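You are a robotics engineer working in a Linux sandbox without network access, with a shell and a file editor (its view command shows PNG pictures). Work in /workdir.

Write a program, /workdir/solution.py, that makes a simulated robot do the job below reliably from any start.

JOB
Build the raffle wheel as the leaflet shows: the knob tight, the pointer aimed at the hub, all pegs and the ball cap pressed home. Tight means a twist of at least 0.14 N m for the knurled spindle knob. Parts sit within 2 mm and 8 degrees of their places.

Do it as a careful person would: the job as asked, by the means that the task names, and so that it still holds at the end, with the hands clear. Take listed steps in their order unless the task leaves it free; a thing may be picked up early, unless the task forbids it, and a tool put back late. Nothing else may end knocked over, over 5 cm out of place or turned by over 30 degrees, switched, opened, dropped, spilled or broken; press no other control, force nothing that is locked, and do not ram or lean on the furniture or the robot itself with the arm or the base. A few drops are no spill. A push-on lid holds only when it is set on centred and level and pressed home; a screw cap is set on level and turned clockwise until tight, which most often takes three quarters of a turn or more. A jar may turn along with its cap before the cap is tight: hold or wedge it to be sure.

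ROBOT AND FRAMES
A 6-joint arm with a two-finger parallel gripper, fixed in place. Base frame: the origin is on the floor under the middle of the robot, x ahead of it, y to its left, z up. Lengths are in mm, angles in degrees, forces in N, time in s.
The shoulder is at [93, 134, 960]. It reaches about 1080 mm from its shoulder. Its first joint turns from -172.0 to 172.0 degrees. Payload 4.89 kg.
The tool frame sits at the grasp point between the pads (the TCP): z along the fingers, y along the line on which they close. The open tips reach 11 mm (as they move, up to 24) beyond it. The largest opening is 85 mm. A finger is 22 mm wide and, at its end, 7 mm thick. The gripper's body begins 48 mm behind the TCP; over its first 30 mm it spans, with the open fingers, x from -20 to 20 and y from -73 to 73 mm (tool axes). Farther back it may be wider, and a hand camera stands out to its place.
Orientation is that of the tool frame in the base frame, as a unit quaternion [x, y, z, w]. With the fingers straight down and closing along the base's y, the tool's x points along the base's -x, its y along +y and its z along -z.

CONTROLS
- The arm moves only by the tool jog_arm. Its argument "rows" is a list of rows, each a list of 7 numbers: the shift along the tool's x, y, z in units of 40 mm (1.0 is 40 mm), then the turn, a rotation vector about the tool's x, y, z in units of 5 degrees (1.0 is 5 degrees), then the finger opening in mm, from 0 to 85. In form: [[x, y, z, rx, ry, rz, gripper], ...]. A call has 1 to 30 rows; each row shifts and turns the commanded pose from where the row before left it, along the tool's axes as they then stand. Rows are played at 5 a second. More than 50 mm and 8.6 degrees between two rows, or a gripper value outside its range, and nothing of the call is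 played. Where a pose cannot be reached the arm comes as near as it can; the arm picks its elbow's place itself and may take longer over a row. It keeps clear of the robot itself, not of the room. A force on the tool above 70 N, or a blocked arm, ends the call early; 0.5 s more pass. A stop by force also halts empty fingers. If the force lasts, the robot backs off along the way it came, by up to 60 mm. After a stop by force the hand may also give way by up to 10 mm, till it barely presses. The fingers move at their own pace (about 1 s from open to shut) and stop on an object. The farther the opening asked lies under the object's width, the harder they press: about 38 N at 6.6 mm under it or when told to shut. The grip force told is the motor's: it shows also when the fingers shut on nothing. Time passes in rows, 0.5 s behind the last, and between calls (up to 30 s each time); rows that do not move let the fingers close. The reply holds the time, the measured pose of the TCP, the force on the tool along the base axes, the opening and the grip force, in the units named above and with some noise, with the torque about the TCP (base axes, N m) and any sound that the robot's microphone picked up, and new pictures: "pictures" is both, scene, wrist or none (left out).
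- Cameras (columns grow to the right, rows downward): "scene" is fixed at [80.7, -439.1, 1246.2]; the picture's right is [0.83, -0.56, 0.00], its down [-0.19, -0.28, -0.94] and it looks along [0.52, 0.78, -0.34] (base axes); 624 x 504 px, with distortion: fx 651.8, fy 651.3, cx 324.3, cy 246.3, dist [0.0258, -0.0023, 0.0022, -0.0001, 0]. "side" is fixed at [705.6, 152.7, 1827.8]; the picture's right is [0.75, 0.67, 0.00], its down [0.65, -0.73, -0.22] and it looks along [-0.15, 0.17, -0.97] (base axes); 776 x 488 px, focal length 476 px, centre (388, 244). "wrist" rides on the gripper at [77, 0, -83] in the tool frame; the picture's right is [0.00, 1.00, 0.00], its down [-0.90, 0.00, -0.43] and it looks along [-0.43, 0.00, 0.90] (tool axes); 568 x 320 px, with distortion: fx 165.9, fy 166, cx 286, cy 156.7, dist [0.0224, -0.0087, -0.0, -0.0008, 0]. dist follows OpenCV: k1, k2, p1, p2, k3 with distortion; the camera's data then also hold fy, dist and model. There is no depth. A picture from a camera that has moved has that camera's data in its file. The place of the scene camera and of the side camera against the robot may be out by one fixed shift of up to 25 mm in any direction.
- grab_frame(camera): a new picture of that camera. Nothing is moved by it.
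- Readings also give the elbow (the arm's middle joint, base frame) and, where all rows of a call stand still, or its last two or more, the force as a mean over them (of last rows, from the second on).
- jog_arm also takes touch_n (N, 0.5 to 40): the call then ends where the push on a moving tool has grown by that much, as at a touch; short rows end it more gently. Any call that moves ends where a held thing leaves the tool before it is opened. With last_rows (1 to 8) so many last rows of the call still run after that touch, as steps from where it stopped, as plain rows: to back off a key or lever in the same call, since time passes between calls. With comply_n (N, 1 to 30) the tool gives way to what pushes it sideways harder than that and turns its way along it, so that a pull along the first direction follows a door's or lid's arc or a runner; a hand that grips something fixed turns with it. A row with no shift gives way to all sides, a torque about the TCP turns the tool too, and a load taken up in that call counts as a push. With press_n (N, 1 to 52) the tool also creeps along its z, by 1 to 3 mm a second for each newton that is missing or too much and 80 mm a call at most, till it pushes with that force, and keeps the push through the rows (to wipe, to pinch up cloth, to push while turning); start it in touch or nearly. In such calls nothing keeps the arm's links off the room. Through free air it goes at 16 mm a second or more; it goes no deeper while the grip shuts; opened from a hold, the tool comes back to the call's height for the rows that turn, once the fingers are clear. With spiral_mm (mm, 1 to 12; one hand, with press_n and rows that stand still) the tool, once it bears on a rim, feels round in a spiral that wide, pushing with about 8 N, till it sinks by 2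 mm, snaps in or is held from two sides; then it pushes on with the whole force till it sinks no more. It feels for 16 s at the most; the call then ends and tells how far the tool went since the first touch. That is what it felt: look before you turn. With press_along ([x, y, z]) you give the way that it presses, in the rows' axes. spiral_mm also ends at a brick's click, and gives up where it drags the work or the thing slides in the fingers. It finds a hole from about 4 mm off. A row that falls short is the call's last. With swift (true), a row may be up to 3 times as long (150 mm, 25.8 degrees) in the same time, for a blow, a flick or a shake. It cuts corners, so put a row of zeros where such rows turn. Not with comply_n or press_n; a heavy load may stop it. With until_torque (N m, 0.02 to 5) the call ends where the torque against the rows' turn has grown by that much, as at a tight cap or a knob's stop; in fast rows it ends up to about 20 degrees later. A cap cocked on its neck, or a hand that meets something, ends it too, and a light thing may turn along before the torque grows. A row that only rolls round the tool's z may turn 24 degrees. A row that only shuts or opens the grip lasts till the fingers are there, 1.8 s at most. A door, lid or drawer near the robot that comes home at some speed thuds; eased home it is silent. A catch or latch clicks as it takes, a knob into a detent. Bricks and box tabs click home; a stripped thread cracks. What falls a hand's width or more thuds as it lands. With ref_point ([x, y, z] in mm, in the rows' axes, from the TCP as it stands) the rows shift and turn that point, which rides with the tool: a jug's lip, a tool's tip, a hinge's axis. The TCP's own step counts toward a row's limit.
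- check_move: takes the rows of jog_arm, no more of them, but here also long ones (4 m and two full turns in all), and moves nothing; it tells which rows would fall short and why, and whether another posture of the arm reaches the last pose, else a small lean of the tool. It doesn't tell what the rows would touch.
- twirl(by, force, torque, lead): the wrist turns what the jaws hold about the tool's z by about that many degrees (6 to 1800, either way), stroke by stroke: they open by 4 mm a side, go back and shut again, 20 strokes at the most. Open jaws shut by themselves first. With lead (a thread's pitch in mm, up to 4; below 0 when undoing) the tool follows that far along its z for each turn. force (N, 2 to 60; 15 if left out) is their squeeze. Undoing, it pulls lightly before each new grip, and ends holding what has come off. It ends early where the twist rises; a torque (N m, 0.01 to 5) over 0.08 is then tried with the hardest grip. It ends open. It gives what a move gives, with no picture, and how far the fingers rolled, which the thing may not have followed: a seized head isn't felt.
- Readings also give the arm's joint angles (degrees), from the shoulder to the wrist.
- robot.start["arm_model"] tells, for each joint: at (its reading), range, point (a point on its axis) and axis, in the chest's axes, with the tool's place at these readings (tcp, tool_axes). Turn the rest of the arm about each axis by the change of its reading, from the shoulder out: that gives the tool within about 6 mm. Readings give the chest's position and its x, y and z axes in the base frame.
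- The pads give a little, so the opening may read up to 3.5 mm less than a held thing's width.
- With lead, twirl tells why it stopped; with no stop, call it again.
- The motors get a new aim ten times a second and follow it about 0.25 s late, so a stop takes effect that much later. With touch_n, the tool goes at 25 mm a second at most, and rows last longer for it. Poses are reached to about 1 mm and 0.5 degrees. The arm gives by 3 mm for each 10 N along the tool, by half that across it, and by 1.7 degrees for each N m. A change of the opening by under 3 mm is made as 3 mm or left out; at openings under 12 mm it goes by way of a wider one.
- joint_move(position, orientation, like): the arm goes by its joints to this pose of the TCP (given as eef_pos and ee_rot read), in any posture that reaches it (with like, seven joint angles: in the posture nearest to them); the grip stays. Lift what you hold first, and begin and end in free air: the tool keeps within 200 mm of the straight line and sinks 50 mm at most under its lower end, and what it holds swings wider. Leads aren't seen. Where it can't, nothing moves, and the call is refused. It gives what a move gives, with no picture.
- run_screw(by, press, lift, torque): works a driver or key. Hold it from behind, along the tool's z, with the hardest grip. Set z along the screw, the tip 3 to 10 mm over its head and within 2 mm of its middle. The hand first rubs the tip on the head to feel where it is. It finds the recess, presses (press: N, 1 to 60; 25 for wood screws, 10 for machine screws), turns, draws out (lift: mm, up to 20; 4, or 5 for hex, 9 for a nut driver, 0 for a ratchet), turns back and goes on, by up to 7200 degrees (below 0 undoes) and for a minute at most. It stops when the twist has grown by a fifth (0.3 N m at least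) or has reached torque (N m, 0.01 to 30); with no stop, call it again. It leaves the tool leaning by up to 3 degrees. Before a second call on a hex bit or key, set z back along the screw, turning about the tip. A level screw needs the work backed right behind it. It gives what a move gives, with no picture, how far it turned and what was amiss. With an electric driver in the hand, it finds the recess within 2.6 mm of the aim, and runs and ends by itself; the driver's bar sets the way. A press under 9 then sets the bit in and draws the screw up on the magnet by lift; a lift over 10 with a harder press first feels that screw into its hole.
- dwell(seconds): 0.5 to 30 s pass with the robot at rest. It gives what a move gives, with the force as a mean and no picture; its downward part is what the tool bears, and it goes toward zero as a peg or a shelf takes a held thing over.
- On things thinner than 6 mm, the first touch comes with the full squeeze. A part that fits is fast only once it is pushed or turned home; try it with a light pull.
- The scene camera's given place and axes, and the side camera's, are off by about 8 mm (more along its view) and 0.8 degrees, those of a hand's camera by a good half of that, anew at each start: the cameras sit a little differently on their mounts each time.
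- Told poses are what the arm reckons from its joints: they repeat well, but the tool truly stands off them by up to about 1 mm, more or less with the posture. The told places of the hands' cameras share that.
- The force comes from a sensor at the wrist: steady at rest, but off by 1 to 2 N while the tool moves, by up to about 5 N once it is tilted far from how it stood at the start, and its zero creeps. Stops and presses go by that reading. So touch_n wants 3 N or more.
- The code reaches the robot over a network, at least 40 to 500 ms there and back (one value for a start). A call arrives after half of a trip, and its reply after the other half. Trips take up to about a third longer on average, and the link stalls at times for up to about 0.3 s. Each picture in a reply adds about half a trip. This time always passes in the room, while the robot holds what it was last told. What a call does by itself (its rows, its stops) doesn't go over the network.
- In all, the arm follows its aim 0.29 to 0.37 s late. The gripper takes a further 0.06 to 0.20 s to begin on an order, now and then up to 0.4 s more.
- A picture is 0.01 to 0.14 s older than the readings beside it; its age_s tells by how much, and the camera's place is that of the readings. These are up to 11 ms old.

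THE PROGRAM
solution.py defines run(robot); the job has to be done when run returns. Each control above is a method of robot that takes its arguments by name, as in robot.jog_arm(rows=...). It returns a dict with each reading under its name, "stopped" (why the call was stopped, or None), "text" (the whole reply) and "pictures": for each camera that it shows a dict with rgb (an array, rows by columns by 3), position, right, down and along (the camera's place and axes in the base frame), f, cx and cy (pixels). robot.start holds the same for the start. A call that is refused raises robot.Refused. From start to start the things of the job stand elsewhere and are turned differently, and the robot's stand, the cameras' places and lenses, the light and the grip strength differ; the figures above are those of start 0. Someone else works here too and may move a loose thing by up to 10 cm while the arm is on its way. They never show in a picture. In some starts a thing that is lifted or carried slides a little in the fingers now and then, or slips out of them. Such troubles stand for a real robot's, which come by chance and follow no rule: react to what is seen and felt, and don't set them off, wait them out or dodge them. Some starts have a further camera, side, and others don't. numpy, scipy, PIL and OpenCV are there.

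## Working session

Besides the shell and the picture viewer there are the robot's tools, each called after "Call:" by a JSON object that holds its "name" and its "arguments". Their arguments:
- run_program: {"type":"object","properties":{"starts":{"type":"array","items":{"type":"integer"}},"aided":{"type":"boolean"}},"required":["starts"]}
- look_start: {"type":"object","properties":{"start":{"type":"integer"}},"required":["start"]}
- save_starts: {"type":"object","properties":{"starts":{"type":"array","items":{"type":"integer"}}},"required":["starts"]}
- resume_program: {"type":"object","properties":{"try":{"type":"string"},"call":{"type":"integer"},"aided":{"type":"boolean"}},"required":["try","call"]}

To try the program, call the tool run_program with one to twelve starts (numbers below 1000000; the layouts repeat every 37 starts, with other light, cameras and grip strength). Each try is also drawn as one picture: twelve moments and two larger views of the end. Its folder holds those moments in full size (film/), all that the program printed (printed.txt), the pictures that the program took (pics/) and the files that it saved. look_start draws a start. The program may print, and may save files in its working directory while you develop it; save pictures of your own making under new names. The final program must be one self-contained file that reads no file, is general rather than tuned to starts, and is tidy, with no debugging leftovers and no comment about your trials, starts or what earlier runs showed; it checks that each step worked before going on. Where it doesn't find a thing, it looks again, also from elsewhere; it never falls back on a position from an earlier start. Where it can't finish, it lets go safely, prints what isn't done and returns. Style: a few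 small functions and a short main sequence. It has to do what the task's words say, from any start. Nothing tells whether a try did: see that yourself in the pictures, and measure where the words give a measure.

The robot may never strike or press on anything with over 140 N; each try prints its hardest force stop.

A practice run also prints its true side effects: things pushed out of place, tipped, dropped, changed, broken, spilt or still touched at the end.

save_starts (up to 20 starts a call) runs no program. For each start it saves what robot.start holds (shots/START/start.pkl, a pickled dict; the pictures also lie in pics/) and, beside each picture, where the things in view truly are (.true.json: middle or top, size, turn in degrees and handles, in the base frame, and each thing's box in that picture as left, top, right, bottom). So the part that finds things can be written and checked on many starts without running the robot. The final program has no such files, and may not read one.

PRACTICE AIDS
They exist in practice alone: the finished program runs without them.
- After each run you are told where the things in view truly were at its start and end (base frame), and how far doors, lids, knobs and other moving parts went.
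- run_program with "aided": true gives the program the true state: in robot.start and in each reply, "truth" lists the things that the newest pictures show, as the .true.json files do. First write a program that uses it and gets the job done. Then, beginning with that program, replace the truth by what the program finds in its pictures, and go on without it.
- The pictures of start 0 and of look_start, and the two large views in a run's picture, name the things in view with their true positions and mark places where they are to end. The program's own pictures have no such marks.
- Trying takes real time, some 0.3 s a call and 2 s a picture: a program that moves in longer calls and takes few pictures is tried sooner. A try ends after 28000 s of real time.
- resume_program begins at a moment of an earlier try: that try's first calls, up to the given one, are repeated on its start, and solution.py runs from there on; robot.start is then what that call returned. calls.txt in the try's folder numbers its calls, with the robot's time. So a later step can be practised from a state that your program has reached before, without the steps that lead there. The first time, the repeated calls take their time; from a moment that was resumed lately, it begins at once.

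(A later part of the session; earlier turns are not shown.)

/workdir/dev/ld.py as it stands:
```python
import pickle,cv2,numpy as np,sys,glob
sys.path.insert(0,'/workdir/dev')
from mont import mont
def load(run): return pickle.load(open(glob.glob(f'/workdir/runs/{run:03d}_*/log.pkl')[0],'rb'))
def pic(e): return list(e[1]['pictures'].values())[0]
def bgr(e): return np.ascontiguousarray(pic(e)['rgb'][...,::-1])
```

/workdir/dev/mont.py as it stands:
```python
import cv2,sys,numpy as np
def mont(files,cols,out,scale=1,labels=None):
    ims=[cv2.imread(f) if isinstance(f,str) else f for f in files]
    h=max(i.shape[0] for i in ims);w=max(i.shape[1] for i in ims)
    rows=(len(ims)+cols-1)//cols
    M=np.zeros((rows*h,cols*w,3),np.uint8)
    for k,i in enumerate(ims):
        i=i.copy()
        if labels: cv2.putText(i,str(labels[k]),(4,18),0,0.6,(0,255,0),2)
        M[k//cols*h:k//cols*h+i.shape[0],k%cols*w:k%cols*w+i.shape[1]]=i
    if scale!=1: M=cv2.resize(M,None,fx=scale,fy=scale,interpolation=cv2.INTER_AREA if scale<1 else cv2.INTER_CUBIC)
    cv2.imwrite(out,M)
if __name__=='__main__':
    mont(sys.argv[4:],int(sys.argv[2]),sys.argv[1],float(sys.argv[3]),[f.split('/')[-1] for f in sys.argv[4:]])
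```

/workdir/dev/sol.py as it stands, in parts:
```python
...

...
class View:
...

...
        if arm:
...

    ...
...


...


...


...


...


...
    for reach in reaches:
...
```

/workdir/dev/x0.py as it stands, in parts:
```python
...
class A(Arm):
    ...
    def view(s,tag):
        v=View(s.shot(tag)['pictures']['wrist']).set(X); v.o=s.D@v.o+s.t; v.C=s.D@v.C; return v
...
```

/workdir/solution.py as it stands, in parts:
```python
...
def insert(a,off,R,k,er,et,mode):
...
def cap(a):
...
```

View /tmp/a.png

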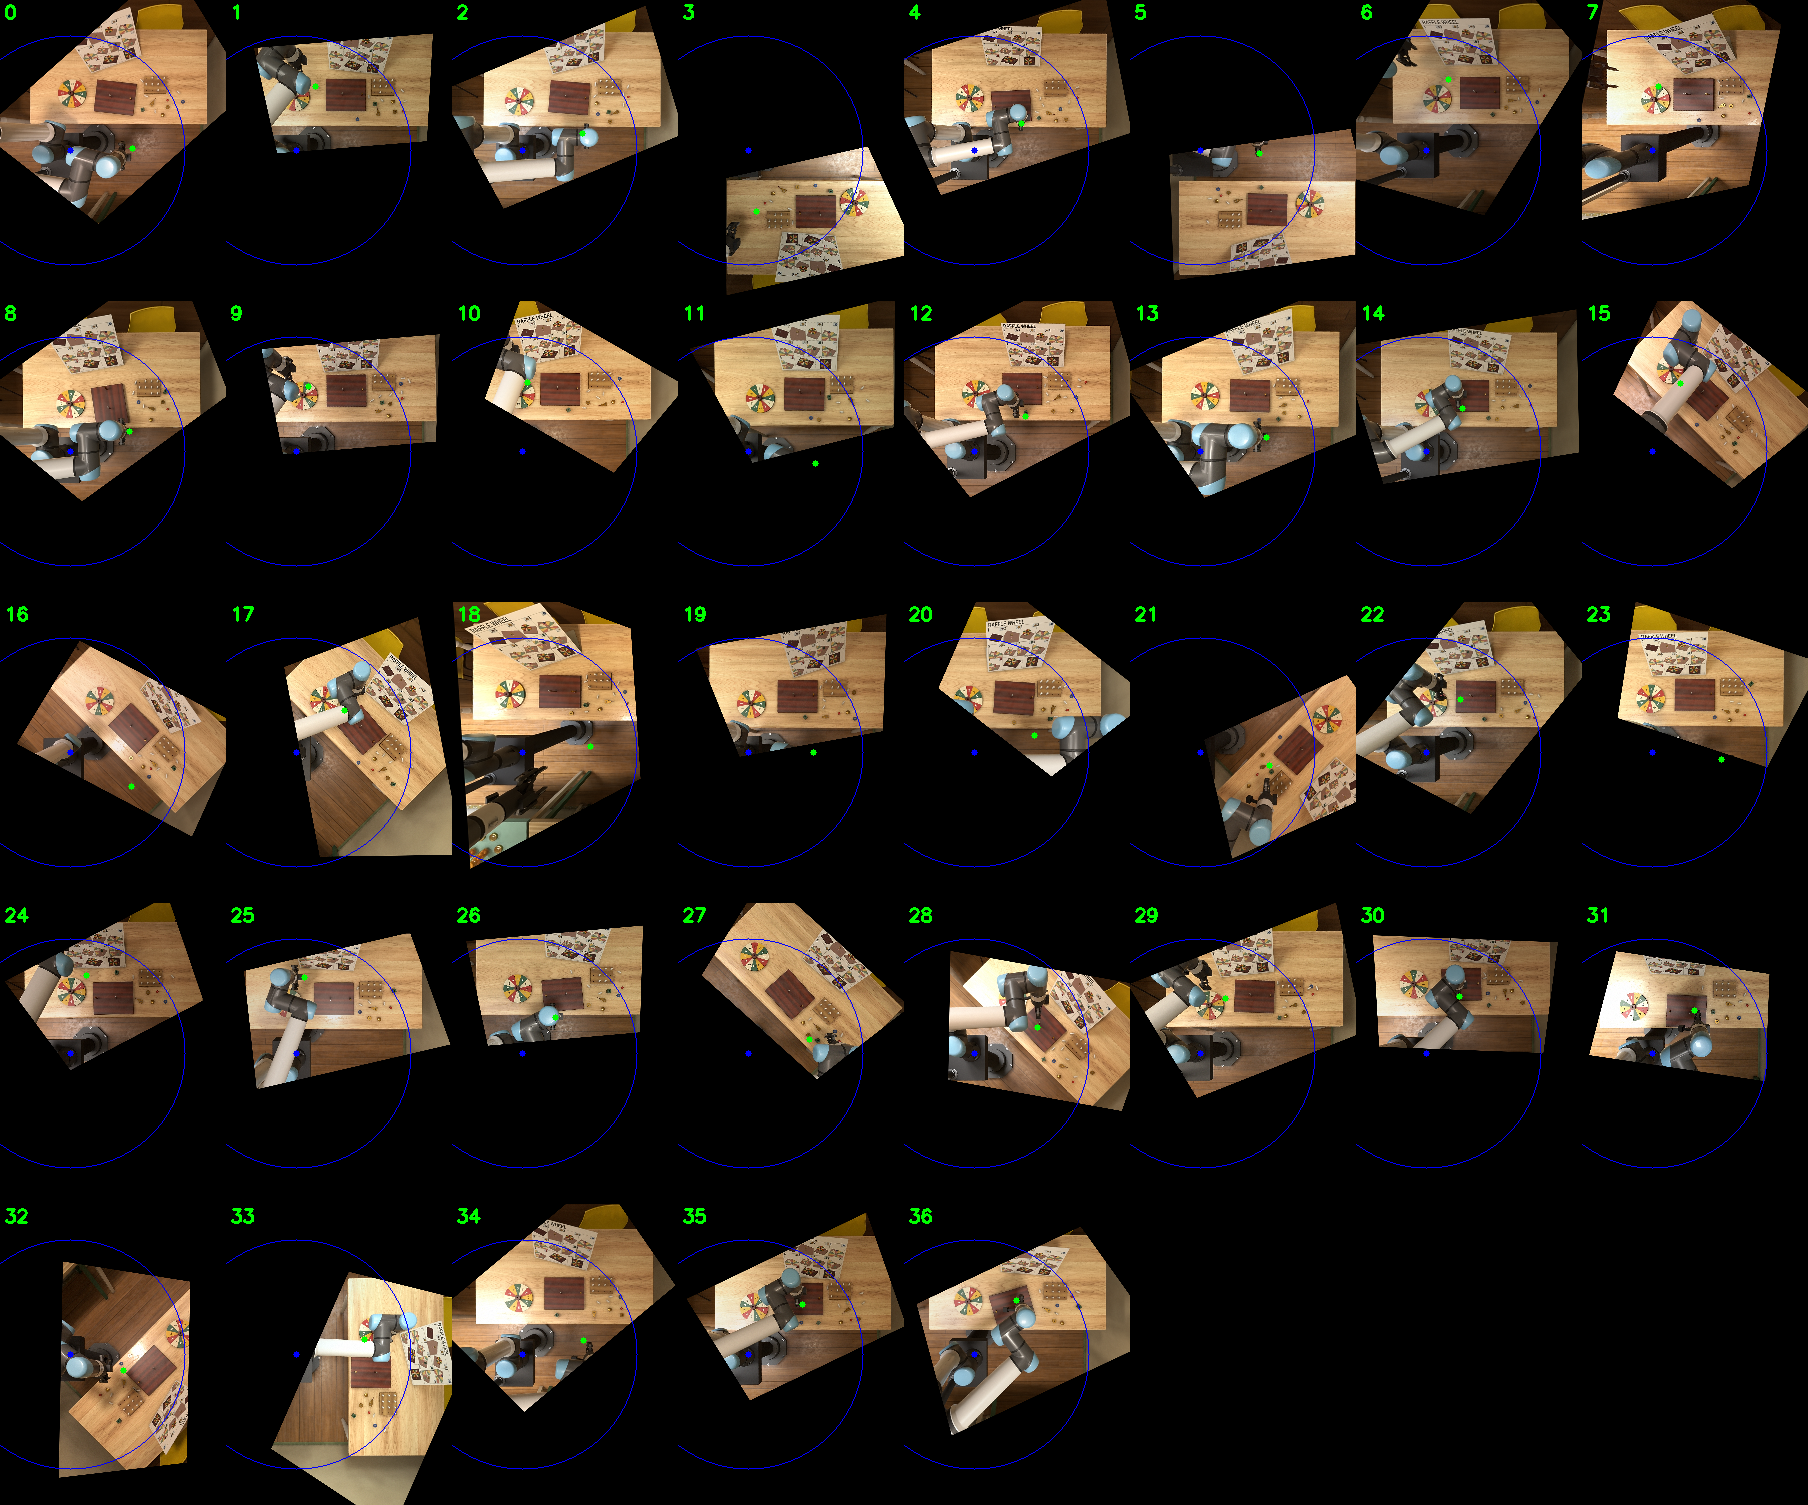

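```bash
cd /workdir; mkdir -p src
cat > src/a_geo.py <<'E'
"""Builds the raffle wheel: collar, wheel, washer, knob, twelve pegs, pillar, pointer and ball cap.

Things are found by their colour and measured by fitting their outlines to the hand camera's pictures.
Lengths are in mm, angles in degrees and forces in N; a pose is a 4 x 4 matrix in the base frame.
"""
from dataclasses import dataclass
from itertools import product

import cv2
import numpy as np
from numpy.linalg import inv, norm
from scipy.optimize import least_squares
from scipy.spatial.transform import Rotation


class Setback(Exception):
    """An attempt did not work; the step may be tried again."""


# ---------------------------------------------------------------- geometry

UP = np.array([0.0, 0.0, 1.0])


def pose(place=(0, 0, 0), turn=(0, 0, 0)):
    """The pose at a place, turned by a rotation vector."""
    result = np.eye(4)
    result[:3, :3] = cv2.Rodrigues(np.radians(np.array(turn, float)))[0]
    result[:3, 3] = place
    return result


def level(place=(0, 0, 0), yaw=0):
    return pose(place, UP * yaw)


def hand_pose(place, yaw, lean):
    """Fingers down, then leaning towards the heading yaw; a lean below zero raises the camera."""
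    return level(place, yaw) @ pose(turn=(0, 180 - lean, 0))


def raised(frame, height):
    return pose(UP * height) @ frame


def carry(frame, points):
    return np.asarray(points) @ frame[:3, :3].T + frame[:3, 3]


def unit(vector):
    return vector / (norm(vector, axis=-1, keepdims=True) + 1e-9)


def heading(vector):
    return np.degrees(np.arctan2(vector[1], vector[0]))


def wrap(angle, period=360):
    return (angle + period / 2) % period - period / 2


def turn_between(first, second):
    return Rotation.from_matrix(first[:3, :3].T @ second[:3, :3]).as_rotvec(degrees=True)


def apart(first, second):
    """The level distance between two poses."""
    return norm(first[:2, 3] - second[:2, 3])


def circle(radius, z, x=0, y=0):
    angle = np.linspace(0, 2 * np.pi, 21 + int(radius))
    return np.column_stack([x + radius * np.cos(angle), y + radius * np.sin(angle), z + 0 * angle])


def square(half_x, half_y, z, x=0):
    return np.array([[x + i * half_x, j * half_y, z] for i, j in ((1, 1), (-1, 1), (-1, -1), (1, -1), (1, 1))], float)


def lathe(*profile):
    return np.vstack([circle(radius, z) for radius, z in profile])


def block(half_x, half_y, bottom, top, x=0):
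    return np.vstack([square(half_x, half_y, bottom, x), square(half_x, half_y, top, x)])


E
cat > src/b_kit.py <<'E'
# ---------------------------------------------------------------- the kit

# A thing's frame lies at its foot, on its bore, with z up as it is built in. The base's x runs from spindle to post.
BASE_TOP, DISC_TOP, POST_X = 20, 12, 150
WHEEL_HOLES = np.array([carry(level(yaw=15 + 30 * k), (98, 0, DISC_TOP)) for k in range(12)])
RACK_HOLES = np.array([(x, y, 15) for x in (-69, -23, 23, 69) for y in (-46, 0, 46)], float)

SOLIDS = {  # convex pieces
    "base": [block(155, 125, 0, BASE_TOP, 25), lathe((5, 20), (5, 67)), lathe((4, 67), (4, 79), (3, 80)),
             block(4.8, 4.8, 20, 60, POST_X), lathe((3.6, 60), (3.6, 68)) + (POST_X, 0, 0)],
    "rack": [block(88, 65, 0, 15)],
    "collar": [lathe((16, 0), (16, 10))],
    "wheel": [lathe((110, 0), (110, DISC_TOP)), lathe((20, DISC_TOP), (20, 32))],
    "washer": [lathe((15, 0), (15, 5))],
    "knob": [lathe((9, 0), (9, 6.5)), lathe((15, 6.5), (15, 16.5), (8, 19.2), (1, 20))],
    "peg": [lathe((2.7, 0), (2.7, 9)), lathe((6, 9), (6, 32.4), (5.4, 33))],
    "pillar": [block(13, 13, 0, 30)],
    "pointer": [block(13, 13, 0, 10), np.vstack([block(0, 9.5, 0, 10, -13), block(0, 3.5, 0, 10, -36)]),
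                block(11.5, 1.2, 0, 10, -47.5)],
    "cap": [lathe((7.5, 0), (7.5, 9)), lathe(*[(9 * np.cos(a), 14 + 9 * np.sin(a)) for a in np.linspace(-0.6, 1.5, 9)])],
}
MARKS = {  # lines on upper faces
    "base": [],
    "rack": [circle(3.6, z, x, y) for x, y, z in RACK_HOLES],
    "collar": [circle(6, 10)],
    "wheel": [circle(2.75, z, x, y) for x, y, z in WHEEL_HOLES]
             + [hole * [(0.35, 0.35, 1), (0.94, 0.94, 1)] for hole in WHEEL_HOLES],
    "washer": [circle(5.4, 5)],
    "pillar": [square(5.5, 5.5, 30)],
    "pointer": [square(5.5, 5.5, 10)],
}


@dataclass(eq=False)
class Thing:
    kind: str
    pose: np.ndarray
    score: float = 0.0

    @property
    def solids(self):
        return [carry(self.pose, solid) for solid in SOLIDS[self.kind]]


E
cat > src/c_arm.py <<'E'
# ---------------------------------------------------------------- the arm

SHOULDER = np.array([60.0, 0.0, 960.0])  # on the first joint's axis
UPPER_ARM, FOREARM, SIDESTEP, WRIST, HAND = 425.0, 392.0, 134.0, 100.0, 242.1
JOINT_RANGE = np.array([[-166, -90, 10, -60, 20, -167], [166, 108, 160, 268, 160, 167]])
PAD = 11  # half a finger's width


def forward(joints):
    q1, q2, q3, q4, q5, q6 = np.radians(joints)
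    out, side = np.array([np.cos(q1), np.sin(q1), 0]), np.array([-np.sin(q1), np.cos(q1), 0])
    upper, fore, link = (np.sin(a) * out + np.cos(a) * UP for a in (q2, q2 + q3, q2 + q3 - q4 + np.pi / 2))
    z = np.sin(q5) * np.cross(side, link) + np.cos(q5) * side
    x = np.sin(q6) * np.cross(link, z) - np.cos(q6) * link
    place = SHOULDER + UPPER_ARM * upper + FOREARM * fore + SIDESTEP * side + WRIST * link + HAND * z
    return np.vstack([np.column_stack([x, np.cross(z, x), z, place]), (0, 0, 0, 1)])


def postures(tools):
    """For an array of tool poses: the joint angles (nan where out of reach) and points along wrist and forearm."""
    x, z = tools[:, :3, 0], tools[:, :3, 2]
    wrist = tools[:, :3, 3] - HAND * z - SHOULDER
    with np.errstate(invalid="ignore"):
        q1 = np.arctan2(wrist[:, 1], wrist[:, 0]) - np.arcsin(SIDESTEP / norm(wrist[:, :2], axis=1))
        out = np.column_stack([np.cos(q1), np.sin(q1), 0 * q1])
        side = np.cross(UP, out)
        pitch = np.arctan2(-(z * out).sum(1), -z[:, 2])
        link = np.cos(pitch)[:, None] * out - np.sin(pitch)[:, None] * UP
        end = wrist - WRIST * link - SIDESTEP * side
        q3 = np.arccos(((end ** 2).sum(1) - UPPER_ARM ** 2 - FOREARM ** 2) / (2 * UPPER_ARM * FOREARM))
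    q2 = np.arctan2((end * out).sum(1), end[:, 2]) - np.arctan2(FOREARM * np.sin(q3), UPPER_ARM + FOREARM * np.cos(q3))
    q6 = np.arctan2((x * np.cross(link, z)).sum(1), -(x * link).sum(1))
    joints = np.degrees(np.column_stack([q1, q2, q3, q2 + q3 - pitch, np.arccos((z * side).sum(1)), q6]))
    within = ((joints > JOINT_RANGE[0]) & (joints < JOINT_RANGE[1])).all(1) & ((wrist * out).sum(1) > 120)
    joints[~within] = np.nan
    elbow = UPPER_ARM * (np.sin(q2)[:, None] * out + np.cos(q2)[:, None] * UP)
    links = [wrist + 60 * z, wrist - 20 * z, wrist - WRIST * link, end + 60 * side, end, 0.7 * end + 0.3 * elbow]
    return joints, np.nan_to_num(np.stack(links, 1)) + SHOULDER


def fingertip(opening):
    """How far the fingers reach beyond the grasp point."""
    return np.interp(opening, (14, 30, 45, 60, 85), (25.3, 24.8, 23.0, 19.6, 12.1))


def hand_boxes(opening):
    """Fingers, body and camera as (x, y, z) ranges in the tool frame."""
    gap, tip = opening / 2, fingertip(opening)
    finger = [((-PAD, PAD), (gap, gap + 7.5), (tip - 38, tip)), ((-14, 14), (gap + 2, gap + 15), (tip - 45, tip - 19)),
              ((-20, 20), (gap + 2, gap + 30), (tip - 62, tip - 42)), ((-20, 20), (8, 62 + gap / 4), (-78, tip - 62))]
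    mirrored = [(x, (-y[1], -y[0]), z) for x, y, z in finger]
    body = [((-40, 40), (-42, 42), (-150, -72)), ((-60, -35), (-30, 30), (-120, -70)), ((40, 101), (-19, 19), (-113, -75))]
    return finger + mirrored + body


def trued(joints, errors):
    """The small motion that takes a told pose to the real one, given the zero errors of four joints."""
    return forward(joints + np.r_[0, errors[6:], 0]) @ inv(forward(joints))


class Arm:
    def __init__(self, robot):
        self.robot, self.reply = robot, robot.start
        self.errors = np.zeros(10)  # of the camera's mount (shift, turn) and of four joints' zeros
        self.opening, self.heard = 85.0, ""
        self.held = None  # a Thing, with its pose in the tool frame

    @property
    def joints(self):
        return np.delete(self.reply["joint angles"], 2)

    @property
    def pose(self):
        turn = Rotation.from_quat(self.reply["ee_rot"]).as_rotvec(degrees=True)
        return trued(self.joints, self.errors) @ pose(self.reply["eef_pos"], turn)

    def play(self, steps, **options):
        """Plays steps (shift and turn in the tool's axes); tells whether they all ran."""
        rows = [[*(np.asarray(step) / (40, 40, 40, 5, 5, 5)).tolist(), float(self.opening)] for step in steps]
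        for first in range(0, len(rows), 30):
            self.reply = self.robot.jog_arm(rows=rows[first:first + 30], **options)
            self.heard += str(self.reply.get("heard", ""))
            if self.reply["stopped"]:
                return False
        return True

    def follow(self, path, stride=45.0, **options):
        steps, here = [], self.pose
        for goal in path:
            count = int(max(norm(goal[:3, 3] - here[:3, 3]) / stride, norm(turn_between(here, goal)) / 8.4)) + 1
            shift, turn = (goal[:3, 3] - here[:3, 3]) / count, turn_between(here, goal) / count
            for _ in range(count):
                steps.append(np.r_[shift @ here[:3, :3], turn])
                here = here @ pose(steps[-1][:3], turn)
        return self.play(steps, **options)

    def shift(self, *legs, **options):
        return self.follow([pose(total) @ self.pose for total in np.cumsum(legs, axis=0)], **options)

    def fingers(self, opening):
        self.opening = opening
        self.play([np.zeros(6)])

    def look(self):
        picture = self.robot.grab_frame(camera="wrist")["pictures"]["wrist"]
        return View(picture, self)


E
cat > src/d_view.py <<'E'
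# ---------------------------------------------------------------- pictures

EDGE_COLOURS = np.array([[0.25, 0.25, 0.25], [1, -1, 0], [0.5, 0.5, -1]], np.float32)  # hue counts more than shade
RESTING = (20, 20, 0.01, 0.01, 0.01, 20)  # how far a fit may shift and turn a thing, along the base's axes


class View:
    """One picture with its camera; in the hand camera's, the fingers are masked."""

    def __init__(self, picture, arm=None):
        self.rgb = picture["rgb"].astype(np.float32)
        self.lens = np.array([[picture["f"], 0, picture["cx"]], [0, picture.get("fy", picture["f"]), picture["cy"]], [0, 0, 1]])
        self.dist = np.array(picture.get("dist", np.zeros(5)), float)
        axes = Rotation.from_matrix(np.column_stack([picture[axis] for axis in ("right", "down", "along")]))
        self.pose = self.told = pose(picture["position"], axes.as_rotvec(degrees=True))
        self.clear = np.pad(np.ones(np.subtract(self.rgb.shape[:2], 8), np.float32), 4)
        if arm:
            self.joints = arm.joints
            self.correct(arm.errors)
            for box in hand_boxes(arm.reply["width"])[:8] + [((-30, 30), (-40, 40), (-60, -48))]:
                self.hide(carry(arm.pose, list(product(*box))))

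    def correct(self, errors):
        self.pose = trued(self.joints, errors) @ self.told @ pose(errors[:3], errors[3:6])
        return self

    def hide(self, solid):
        hull = cv2.convexHull(self.project(solid).round().astype(np.int32))
        cv2.polylines(cv2.fillConvexPoly(self.clear, hull, 0), [hull], True, 0, 3)

    def project(self, points):
        local = (points - self.pose[:3, 3]) @ self.pose[:3, :3]
        x, y = (local[..., i] / np.maximum(local[..., 2], 1) for i in (0, 1))
        k1, k2, p1, p2, k3 = self.dist
        r2 = np.minimum(x * x + y * y, 4.5)
        gain = 1 + r2 * (k1 + r2 * (k2 + r2 * k3)) + 2 * np.clip(p1 * y + p2 * x, -0.1, 0.1)
        return np.stack([x * gain + p2 * r2, y * gain + p1 * r2], -1) * self.lens.diagonal()[:2] + self.lens[:2, 2]

    def rays(self, pixels):
        flat = cv2.undistortPoints(np.array(pixels, float).reshape(-1, 1, 2), self.lens, self.dist)[:, 0]
        return unit(np.column_stack([flat, np.ones(len(flat))]) @ self.pose[:3, :3].T)

    def from_above(self, grid):
        """The colours at a grid of points, and where they are in view."""
        pixels = self.project(grid)
        return sample(self.rgb, pixels), sample(self.clear, pixels) > 0.9


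def sample(image, pixels):
    where = np.array(pixels, np.float32, ndmin=3).clip(-9, 9999)
    return cv2.remap(image, where, None, cv2.INTER_CUBIC).reshape(pixels.shape[:-1] + image.shape[2:])


def level_grid(middle, reach, cell):
    steps = np.arange(-reach, reach + cell / 2, cell)
    return np.stack(np.meshgrid(steps, steps, [0.0]), -1)[:, :, 0] + middle


def outline(view, thing):
    """Points on a thing's silhouette and marks that it does not hide itself, with their normals in the picture."""
    solids = thing.solids
    rims = [solid[cv2.convexHull(view.project(solid).astype(np.float32), returnPoints=False)[:, 0]] for solid in solids]
    lines = [np.vstack([rim, rim[:1]]) for rim in rims]
    if unit(view.pose[:3, 3] - thing.pose[:3, 3]) @ thing.pose[:3, 2] > 0.1:
        lines += [carry(thing.pose, mark) for mark in MARKS.get(thing.kind, ())]
    points, normals, owners = [], [], []
    for owner, line in enumerate(lines):
        legs = np.diff(view.project(line).clip(-2000, 2000), axis=0)
        run = np.r_[0, np.cumsum(norm(legs, axis=1) + 1e-6)]
        count = int(np.clip(run[-1] / 1.5, 6, 150))
        leg, part = np.divmod(np.interp((np.arange(count) + 0.5) * run[-1] / count, run, np.arange(len(run))), 1)
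        leg = leg.astype(int)
        points.append(line[leg] + part[:, None] * (line[leg + 1] - line[leg]))
        normals.append(unit(legs[leg, ::-1] * (1, -1)))
        owners.append(np.full(count, owner))
    points, normals, owners = np.vstack(points), np.vstack(normals), np.concatenate(owners)
    pixels, shown = view.project(points), np.ones(len(points), bool)
    for owner, line in enumerate(lines[:len(solids)]):
        corners = view.project(line)
        outward = unit(np.diff(corners, axis=0)[:, ::-1] * (1, -1))
        covered = (pixels @ outward.T - (corners[1:] * outward).sum(1)).max(1) < 0.3
        if owner or thing.kind not in MARKS:  # what rises from a marked first piece shows against it
            shown &= ~covered | (owners == owner)
    return points[shown], normals[shown]


def find_edges(view, pixels, normals, reach):
    """How far along each normal the strongest colour edge lies, and whether there is one."""
    along = np.arange(-reach - 0.75, reach + 0.8, 0.25)
    colours = sample(view.rgb, pixels[:, None] + normals[:, None] * along[:, None]) @ EDGE_COLOURS.T
    slope, along = norm(colours[:, 4:] - colours[:, :-4], axis=2), along[3:-3]
    before, here, after = slope[:, :-2], slope[:, 1:-1], slope[:, 2:]
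    peaks = here * (here >= before) * (here > after) * (1 - 0.4 * (along / reach) ** 2)
    best = np.arange(len(peaks)), peaks.argmax(1)
    fine = 0.125 * (before - after)[best] / np.minimum((before - 2 * here + after)[best], -1e-6)
    return along[best[1]] + fine.clip(-0.2, 0.2), peaks[best] > 5


def match(view, thing, reach, masked=True):
    """Outline points with an edge near them, their normals, those edges' pixels, and the count of points in view."""
    points, normals = outline(view, thing)
    pixels = view.project(points)
    seen = sample(view.clear, pixels) > 0.9 if masked else np.ones(len(points), bool)
    offset, found = find_edges(view, pixels, normals, reach)
    use = seen & found
    return points[use], normals[use], (pixels + normals * offset[:, None])[use], seen


def misfit(view, matched, motion=np.eye(4)):
    points, normals, edges, _ = matched
    return ((view.project(carry(motion, points)) - edges) * normals).sum(1)


def about(middle, change):
    """The motion by a shift and a turn (six numbers) about a point."""
    return pose(middle + change[:3], change[3:]) @ pose(-middle)


def fit(views, thing, reaches=(3, 2, 1.5, 1), freedom=RESTING, masked=True):
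    """The thing moved onto the edges in the pictures; its score is the share of its outline that lies on them."""
    thing, total = Thing(thing.kind, thing.pose), np.zeros(6)
    stiffness = np.diag(1 / np.square(freedom))
    for reach in reaches:
        matches = [(view, match(view, thing, reach, masked)) for view in views]
        middle, change = thing.solids[-1].mean(0), np.zeros(6)
        gaps = [np.concatenate([misfit(*pair, about(middle, probe)) for pair in matches]) for probe in np.eye(7, 6) * 0.1]
        slopes = (np.array(gaps[:6]) - gaps[6]) / 0.1
        for scale in (reach, reach / 2, reach / 4):
            weighted = slopes / (1 + ((gaps[6] + change @ slopes) / scale) ** 2)
            change = -np.linalg.solve(weighted @ slopes.T + stiffness, weighted @ gaps[6] + stiffness @ total)
        thing.pose, total = about(middle, change) @ thing.pose, total + change
    seen = np.concatenate([matched[3] for _, matched in matches])
    thing.score = (np.abs(gaps[6] + change @ slopes) < 0.7).sum() / max(seen.sum(), min(0.7 * len(seen), 60))
    return thing


E
cat > dev/build.sh <<'E'
#!/bin/bash
# build.sh [final|extra files...]
cd /workdir; cat src/*.py > dev/sol.py
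if [ "$1" = final ]; then cp dev/sol.py solution.py; else cat dev/sol.py "$@" dev/rec.py > solution.py; fi
E
chmod +x dev/build.sh
cat > dev/rec.py <<'E'


_run = run


def run(robot):
    import pickle, traceback, sys, time

    class Rec:
        def __init__(s):
            s.f = open('rec.pkl', 'wb'); s.start = robot.start; s.Refused = robot.Refused
            s.put('start', {}, robot.start)

        def put(s, name, k, r):
            r = dict(r); r['pictures'] = {c: {**p, 'rgb': cv2.imencode('.png', p['rgb'])[1]} for c, p in (r.get('pictures') or {}).items()}
            pickle.dump((name, k, r, [f.name for f in traceback.extract_stack()[-9:-2]]), s.f); s.f.flush()

        def __getattr__(s, name):
            def call(**k):
                r = getattr(robot, name)(**k); s.put(name, k, r); return r
            return call
    try:
        _run(Rec())
    except Exception:
        traceback.print_exc(file=sys.stdout)
    print('cpu', round(time.process_time()))
E
cat > dev/dv.py <<'E'
import sys,pickle,glob,json; sys.path.insert(0,'/workdir/dev')
from sol import *
import sol
from mont import mont
np.set_printoptions(suppress=True,linewidth=200,precision=2)
class Fake:
    def __init__(s,start): s.start=start
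def mkview(pic,reply,errors=np.zeros(10)):
    a=Arm(Fake(reply)); a.errors=np.array(errors,float); v=View(pic,a); v.tool=a.pose; return v
def start(n): return pickle.load(open(f'/workdir/shots/{n}/start.pkl','rb'))
def truth(n):
    out={}
    for f in glob.glob(f'/workdir/shots/{n%37}/pics/*.true.json'):
        for t in json.load(open(f))['things']: out[(t['name'],tuple(t['centre']))]=t
    return list(out.values())
def rec(run):
    f=open(glob.glob(f'/workdir/runs/{run:03d}_*/rec.pkl')[0],'rb'); out=[]
    while True:
        try: e=pickle.load(f)
        except Exception: return out
        for p in e[2]['pictures'].values(): p['rgb']=cv2.imdecode(p['rgb'],1)
        out.append(e)
def startno(run): return int(glob.glob(f'/workdir/runs/{run:03d}_*')[0].split('start')[-1])
def show(v,things=(),box=None,k=2,mask=True,pad=12):
    pts=[v.project(outline(v,t)[0]) for t in things]
    if box=='auto':
        uv=np.vstack(pts); c=(uv.min(0)+uv.max(0))/2; r=(uv.max(0)-uv.min(0)).max()/2+pad; box=[*(c-r),*(c+r)]; k=k/(2*r)
    if box is None: box=[0,0,*v.rgb.shape[1::-1]]
    im=v.rgb[...,::-1].copy()
    if mask: im[...,0]+=(1-v.clear)*60
    M=np.array([[k,0,-box[0]*k],[0,k,-box[1]*k]],float)
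    im=cv2.warpAffine(im,M,(int(round((box[2]-box[0])*k)),int(round((box[3]-box[1])*k))),flags=cv2.INTER_CUBIC).clip(0,255).astype(np.uint8)
    for t,uv in zip(things,pts):
        uv=(uv-box[:2])*k
        for p in uv.clip(-9,9999): cv2.circle(im,tuple(np.round(p).astype(int).tolist()),1 if k>3 else 0,(255,255,0),-1)
        if len(uv): cv2.putText(im,f'{t.kind[:3]}{t.score*100:.0f}',tuple(uv.max(0).clip(-99,9999).astype(int).tolist()),0,.4,(255,0,0),1)
    return im
E
cat src/*.py > dev/sol.py; cat > /tmp/t.py <<'E'
import sys; sys.path.insert(0,'/workdir/dev')
from ld import load,pic
from dv import *
for n in range(0,40,3):
    s=start(n); print(n,s['chest position'],forward(np.delete(s['joint angles'],2))[:3,3]-s['eef_pos'],postures(np.array([Arm(Fake(s)).pose]))[0][0]-np.delete(s['joint angles'],2))
E9=[-2.61,-3.43,0.74,0.27,-0.57,0.08,-0.11,0.18,0.37,0.32]
L=load(10); ims=[]
for i in (0,2,43): e=L[i]; ims.append(show(mkview(pic(e),e[2],E9),k=1.6))
s=start(9); ims.append(show(mkview(s['pictures']['wrist'],s,E9),k=1.6))
mont(ims,2,'/tmp/a.png')
E
python3 /tmp/t.py
```

```text
0 [0.0, -0.0, 959.8] [-0.1  -0.23 -0.77] [ 0.03 -0.06 -0.03  0.01  0.   -0.07]
3 [0.2, -0.2, 960.1] [-0.09  0.37 -0.24] [ 0.02  0.05 -0.08 -0.03  0.    0.02]
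6 [-0.1, -0.1, 959.7] [-0.76 -0.08 -0.86] [-0.09 -0.04 -0.06  0.01 -0.06 -0.06]
9 [0.0, 0.2, 960.1] [-0.68 -0.09  0.2 ] [-0.05  0.05 -0.02  0.02  0.04 -0.05]
12 [0.0, 0.2, 960.0] [0.44 0.13 0.24] [ 0.   -0.    0.01 -0.09  0.    0.  ]
15 [0.0, 0.0, 959.9] [ 0.19 -0.03 -0.09] [ 0.05 -0.01 -0.01 -0.    0.07  0.05]
18 [0.1, 0.0, 960.0] [-0.04  0.04  0.05] [ 0.01  0.02 -0.01 -0.01  0.02  0.01]
21 [0.0, -0.1, 960.0] [0.27 0.04 0.49] [-0.02  0.03  0.01 -0.06  0.   -0.02]
24 [-0.1, -0.0, 960.0] [-0.71 -0.07  0.04] [-0.06  0.03 -0.03 -0.    0.    0.04]
27 [0.3, 0.2, 960.0] [ 0.06 -0.45 -0.22] [ 0.05 -0.   -0.03 -0.03  0.    0.05]
30 [0.0, 0.0, 959.9] [-0.56  0.11  0.19] [-0.09  0.01  0.02  0.05 -0.08  0.01]
33 [-0.2, 0.1, 960.1] [-0.27 -0.25 -0.57] [ 0.03 -0.02 -0.04  0.04  0.    0.03]
36 [-0.1, -0.1, 960.0] [-0.01  0.22 -0.31] [-0.02 -0.03 -0.01 -0.04  0.   -0.02]
39 [0.3, -0.1, 960.0] [-0.42  0.71  0.62] [-0.04  0.03  0.03 -0.04  0.1   0.06]
```

View /tmp/a.png

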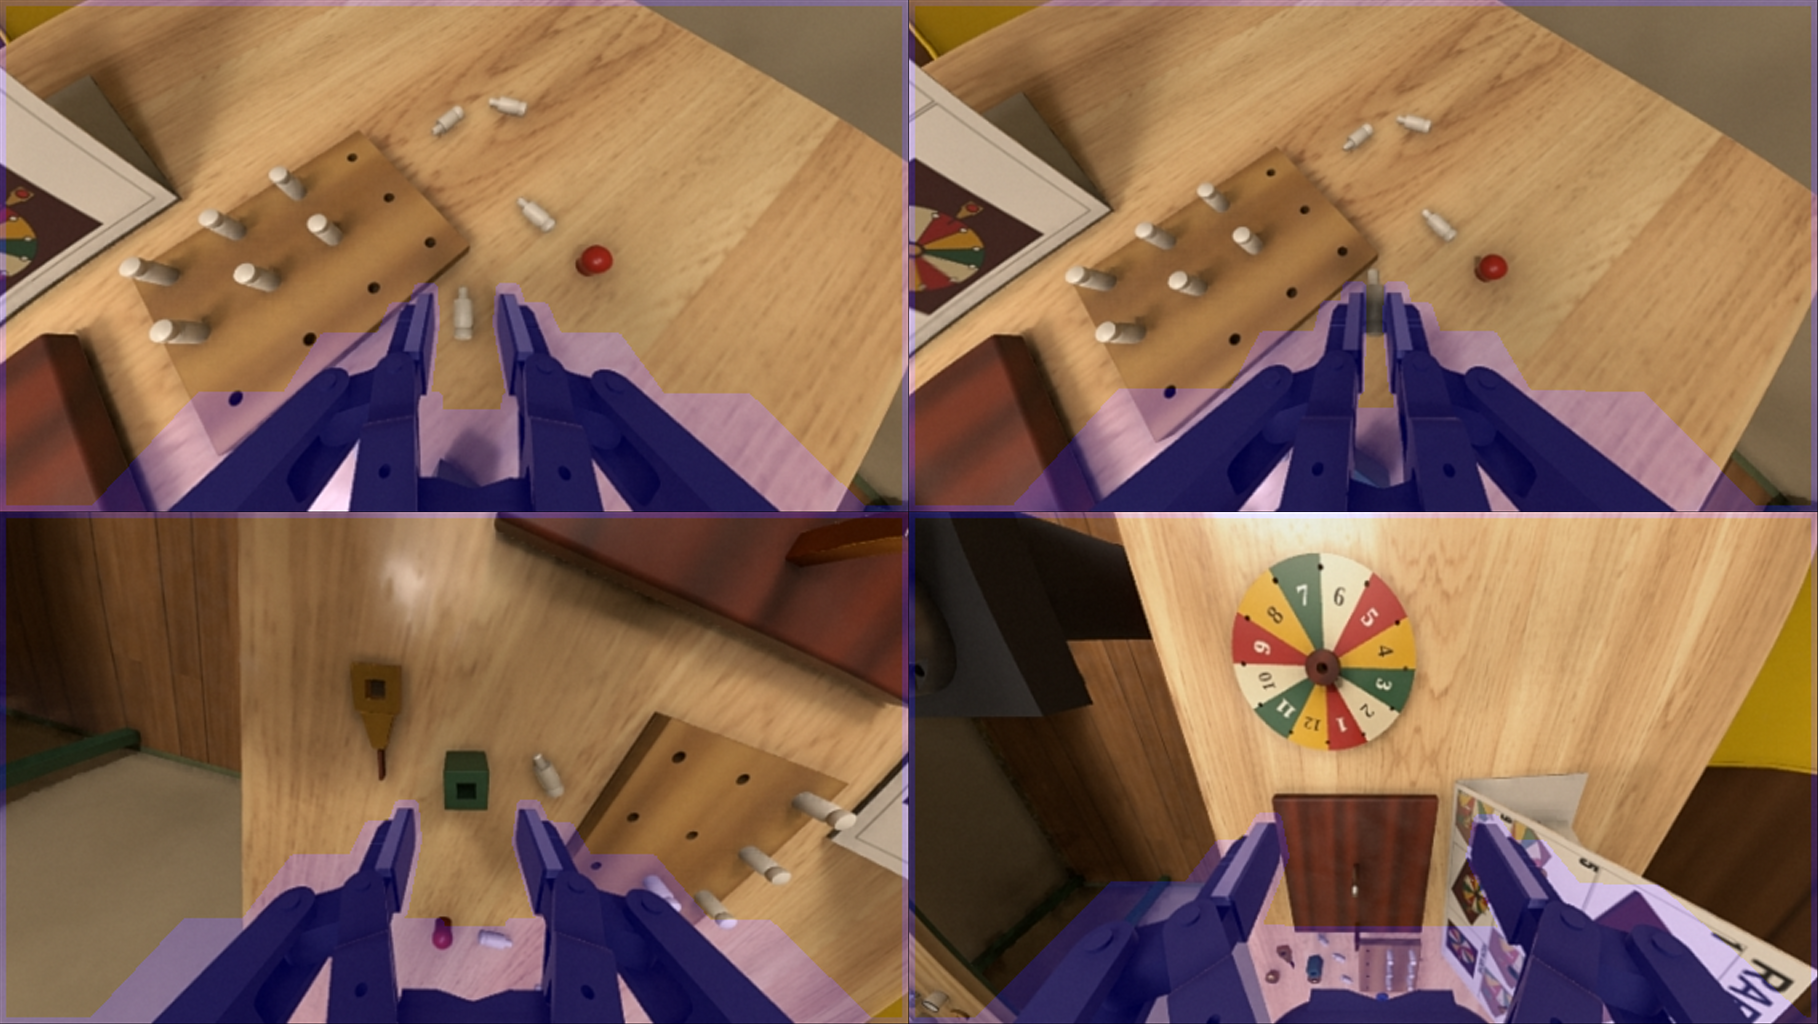

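```bash
cd /workdir; python3 - <<'E'
import sys; sys.path.insert(0,'/workdir/dev')
from dv import *
mont([start(n)['pictures']['wrist']['rgb'][...,::-1] for n in range(40)],5,'/tmp/a.png',.66,list(range(40)))
E
```

```text
(no output)
```

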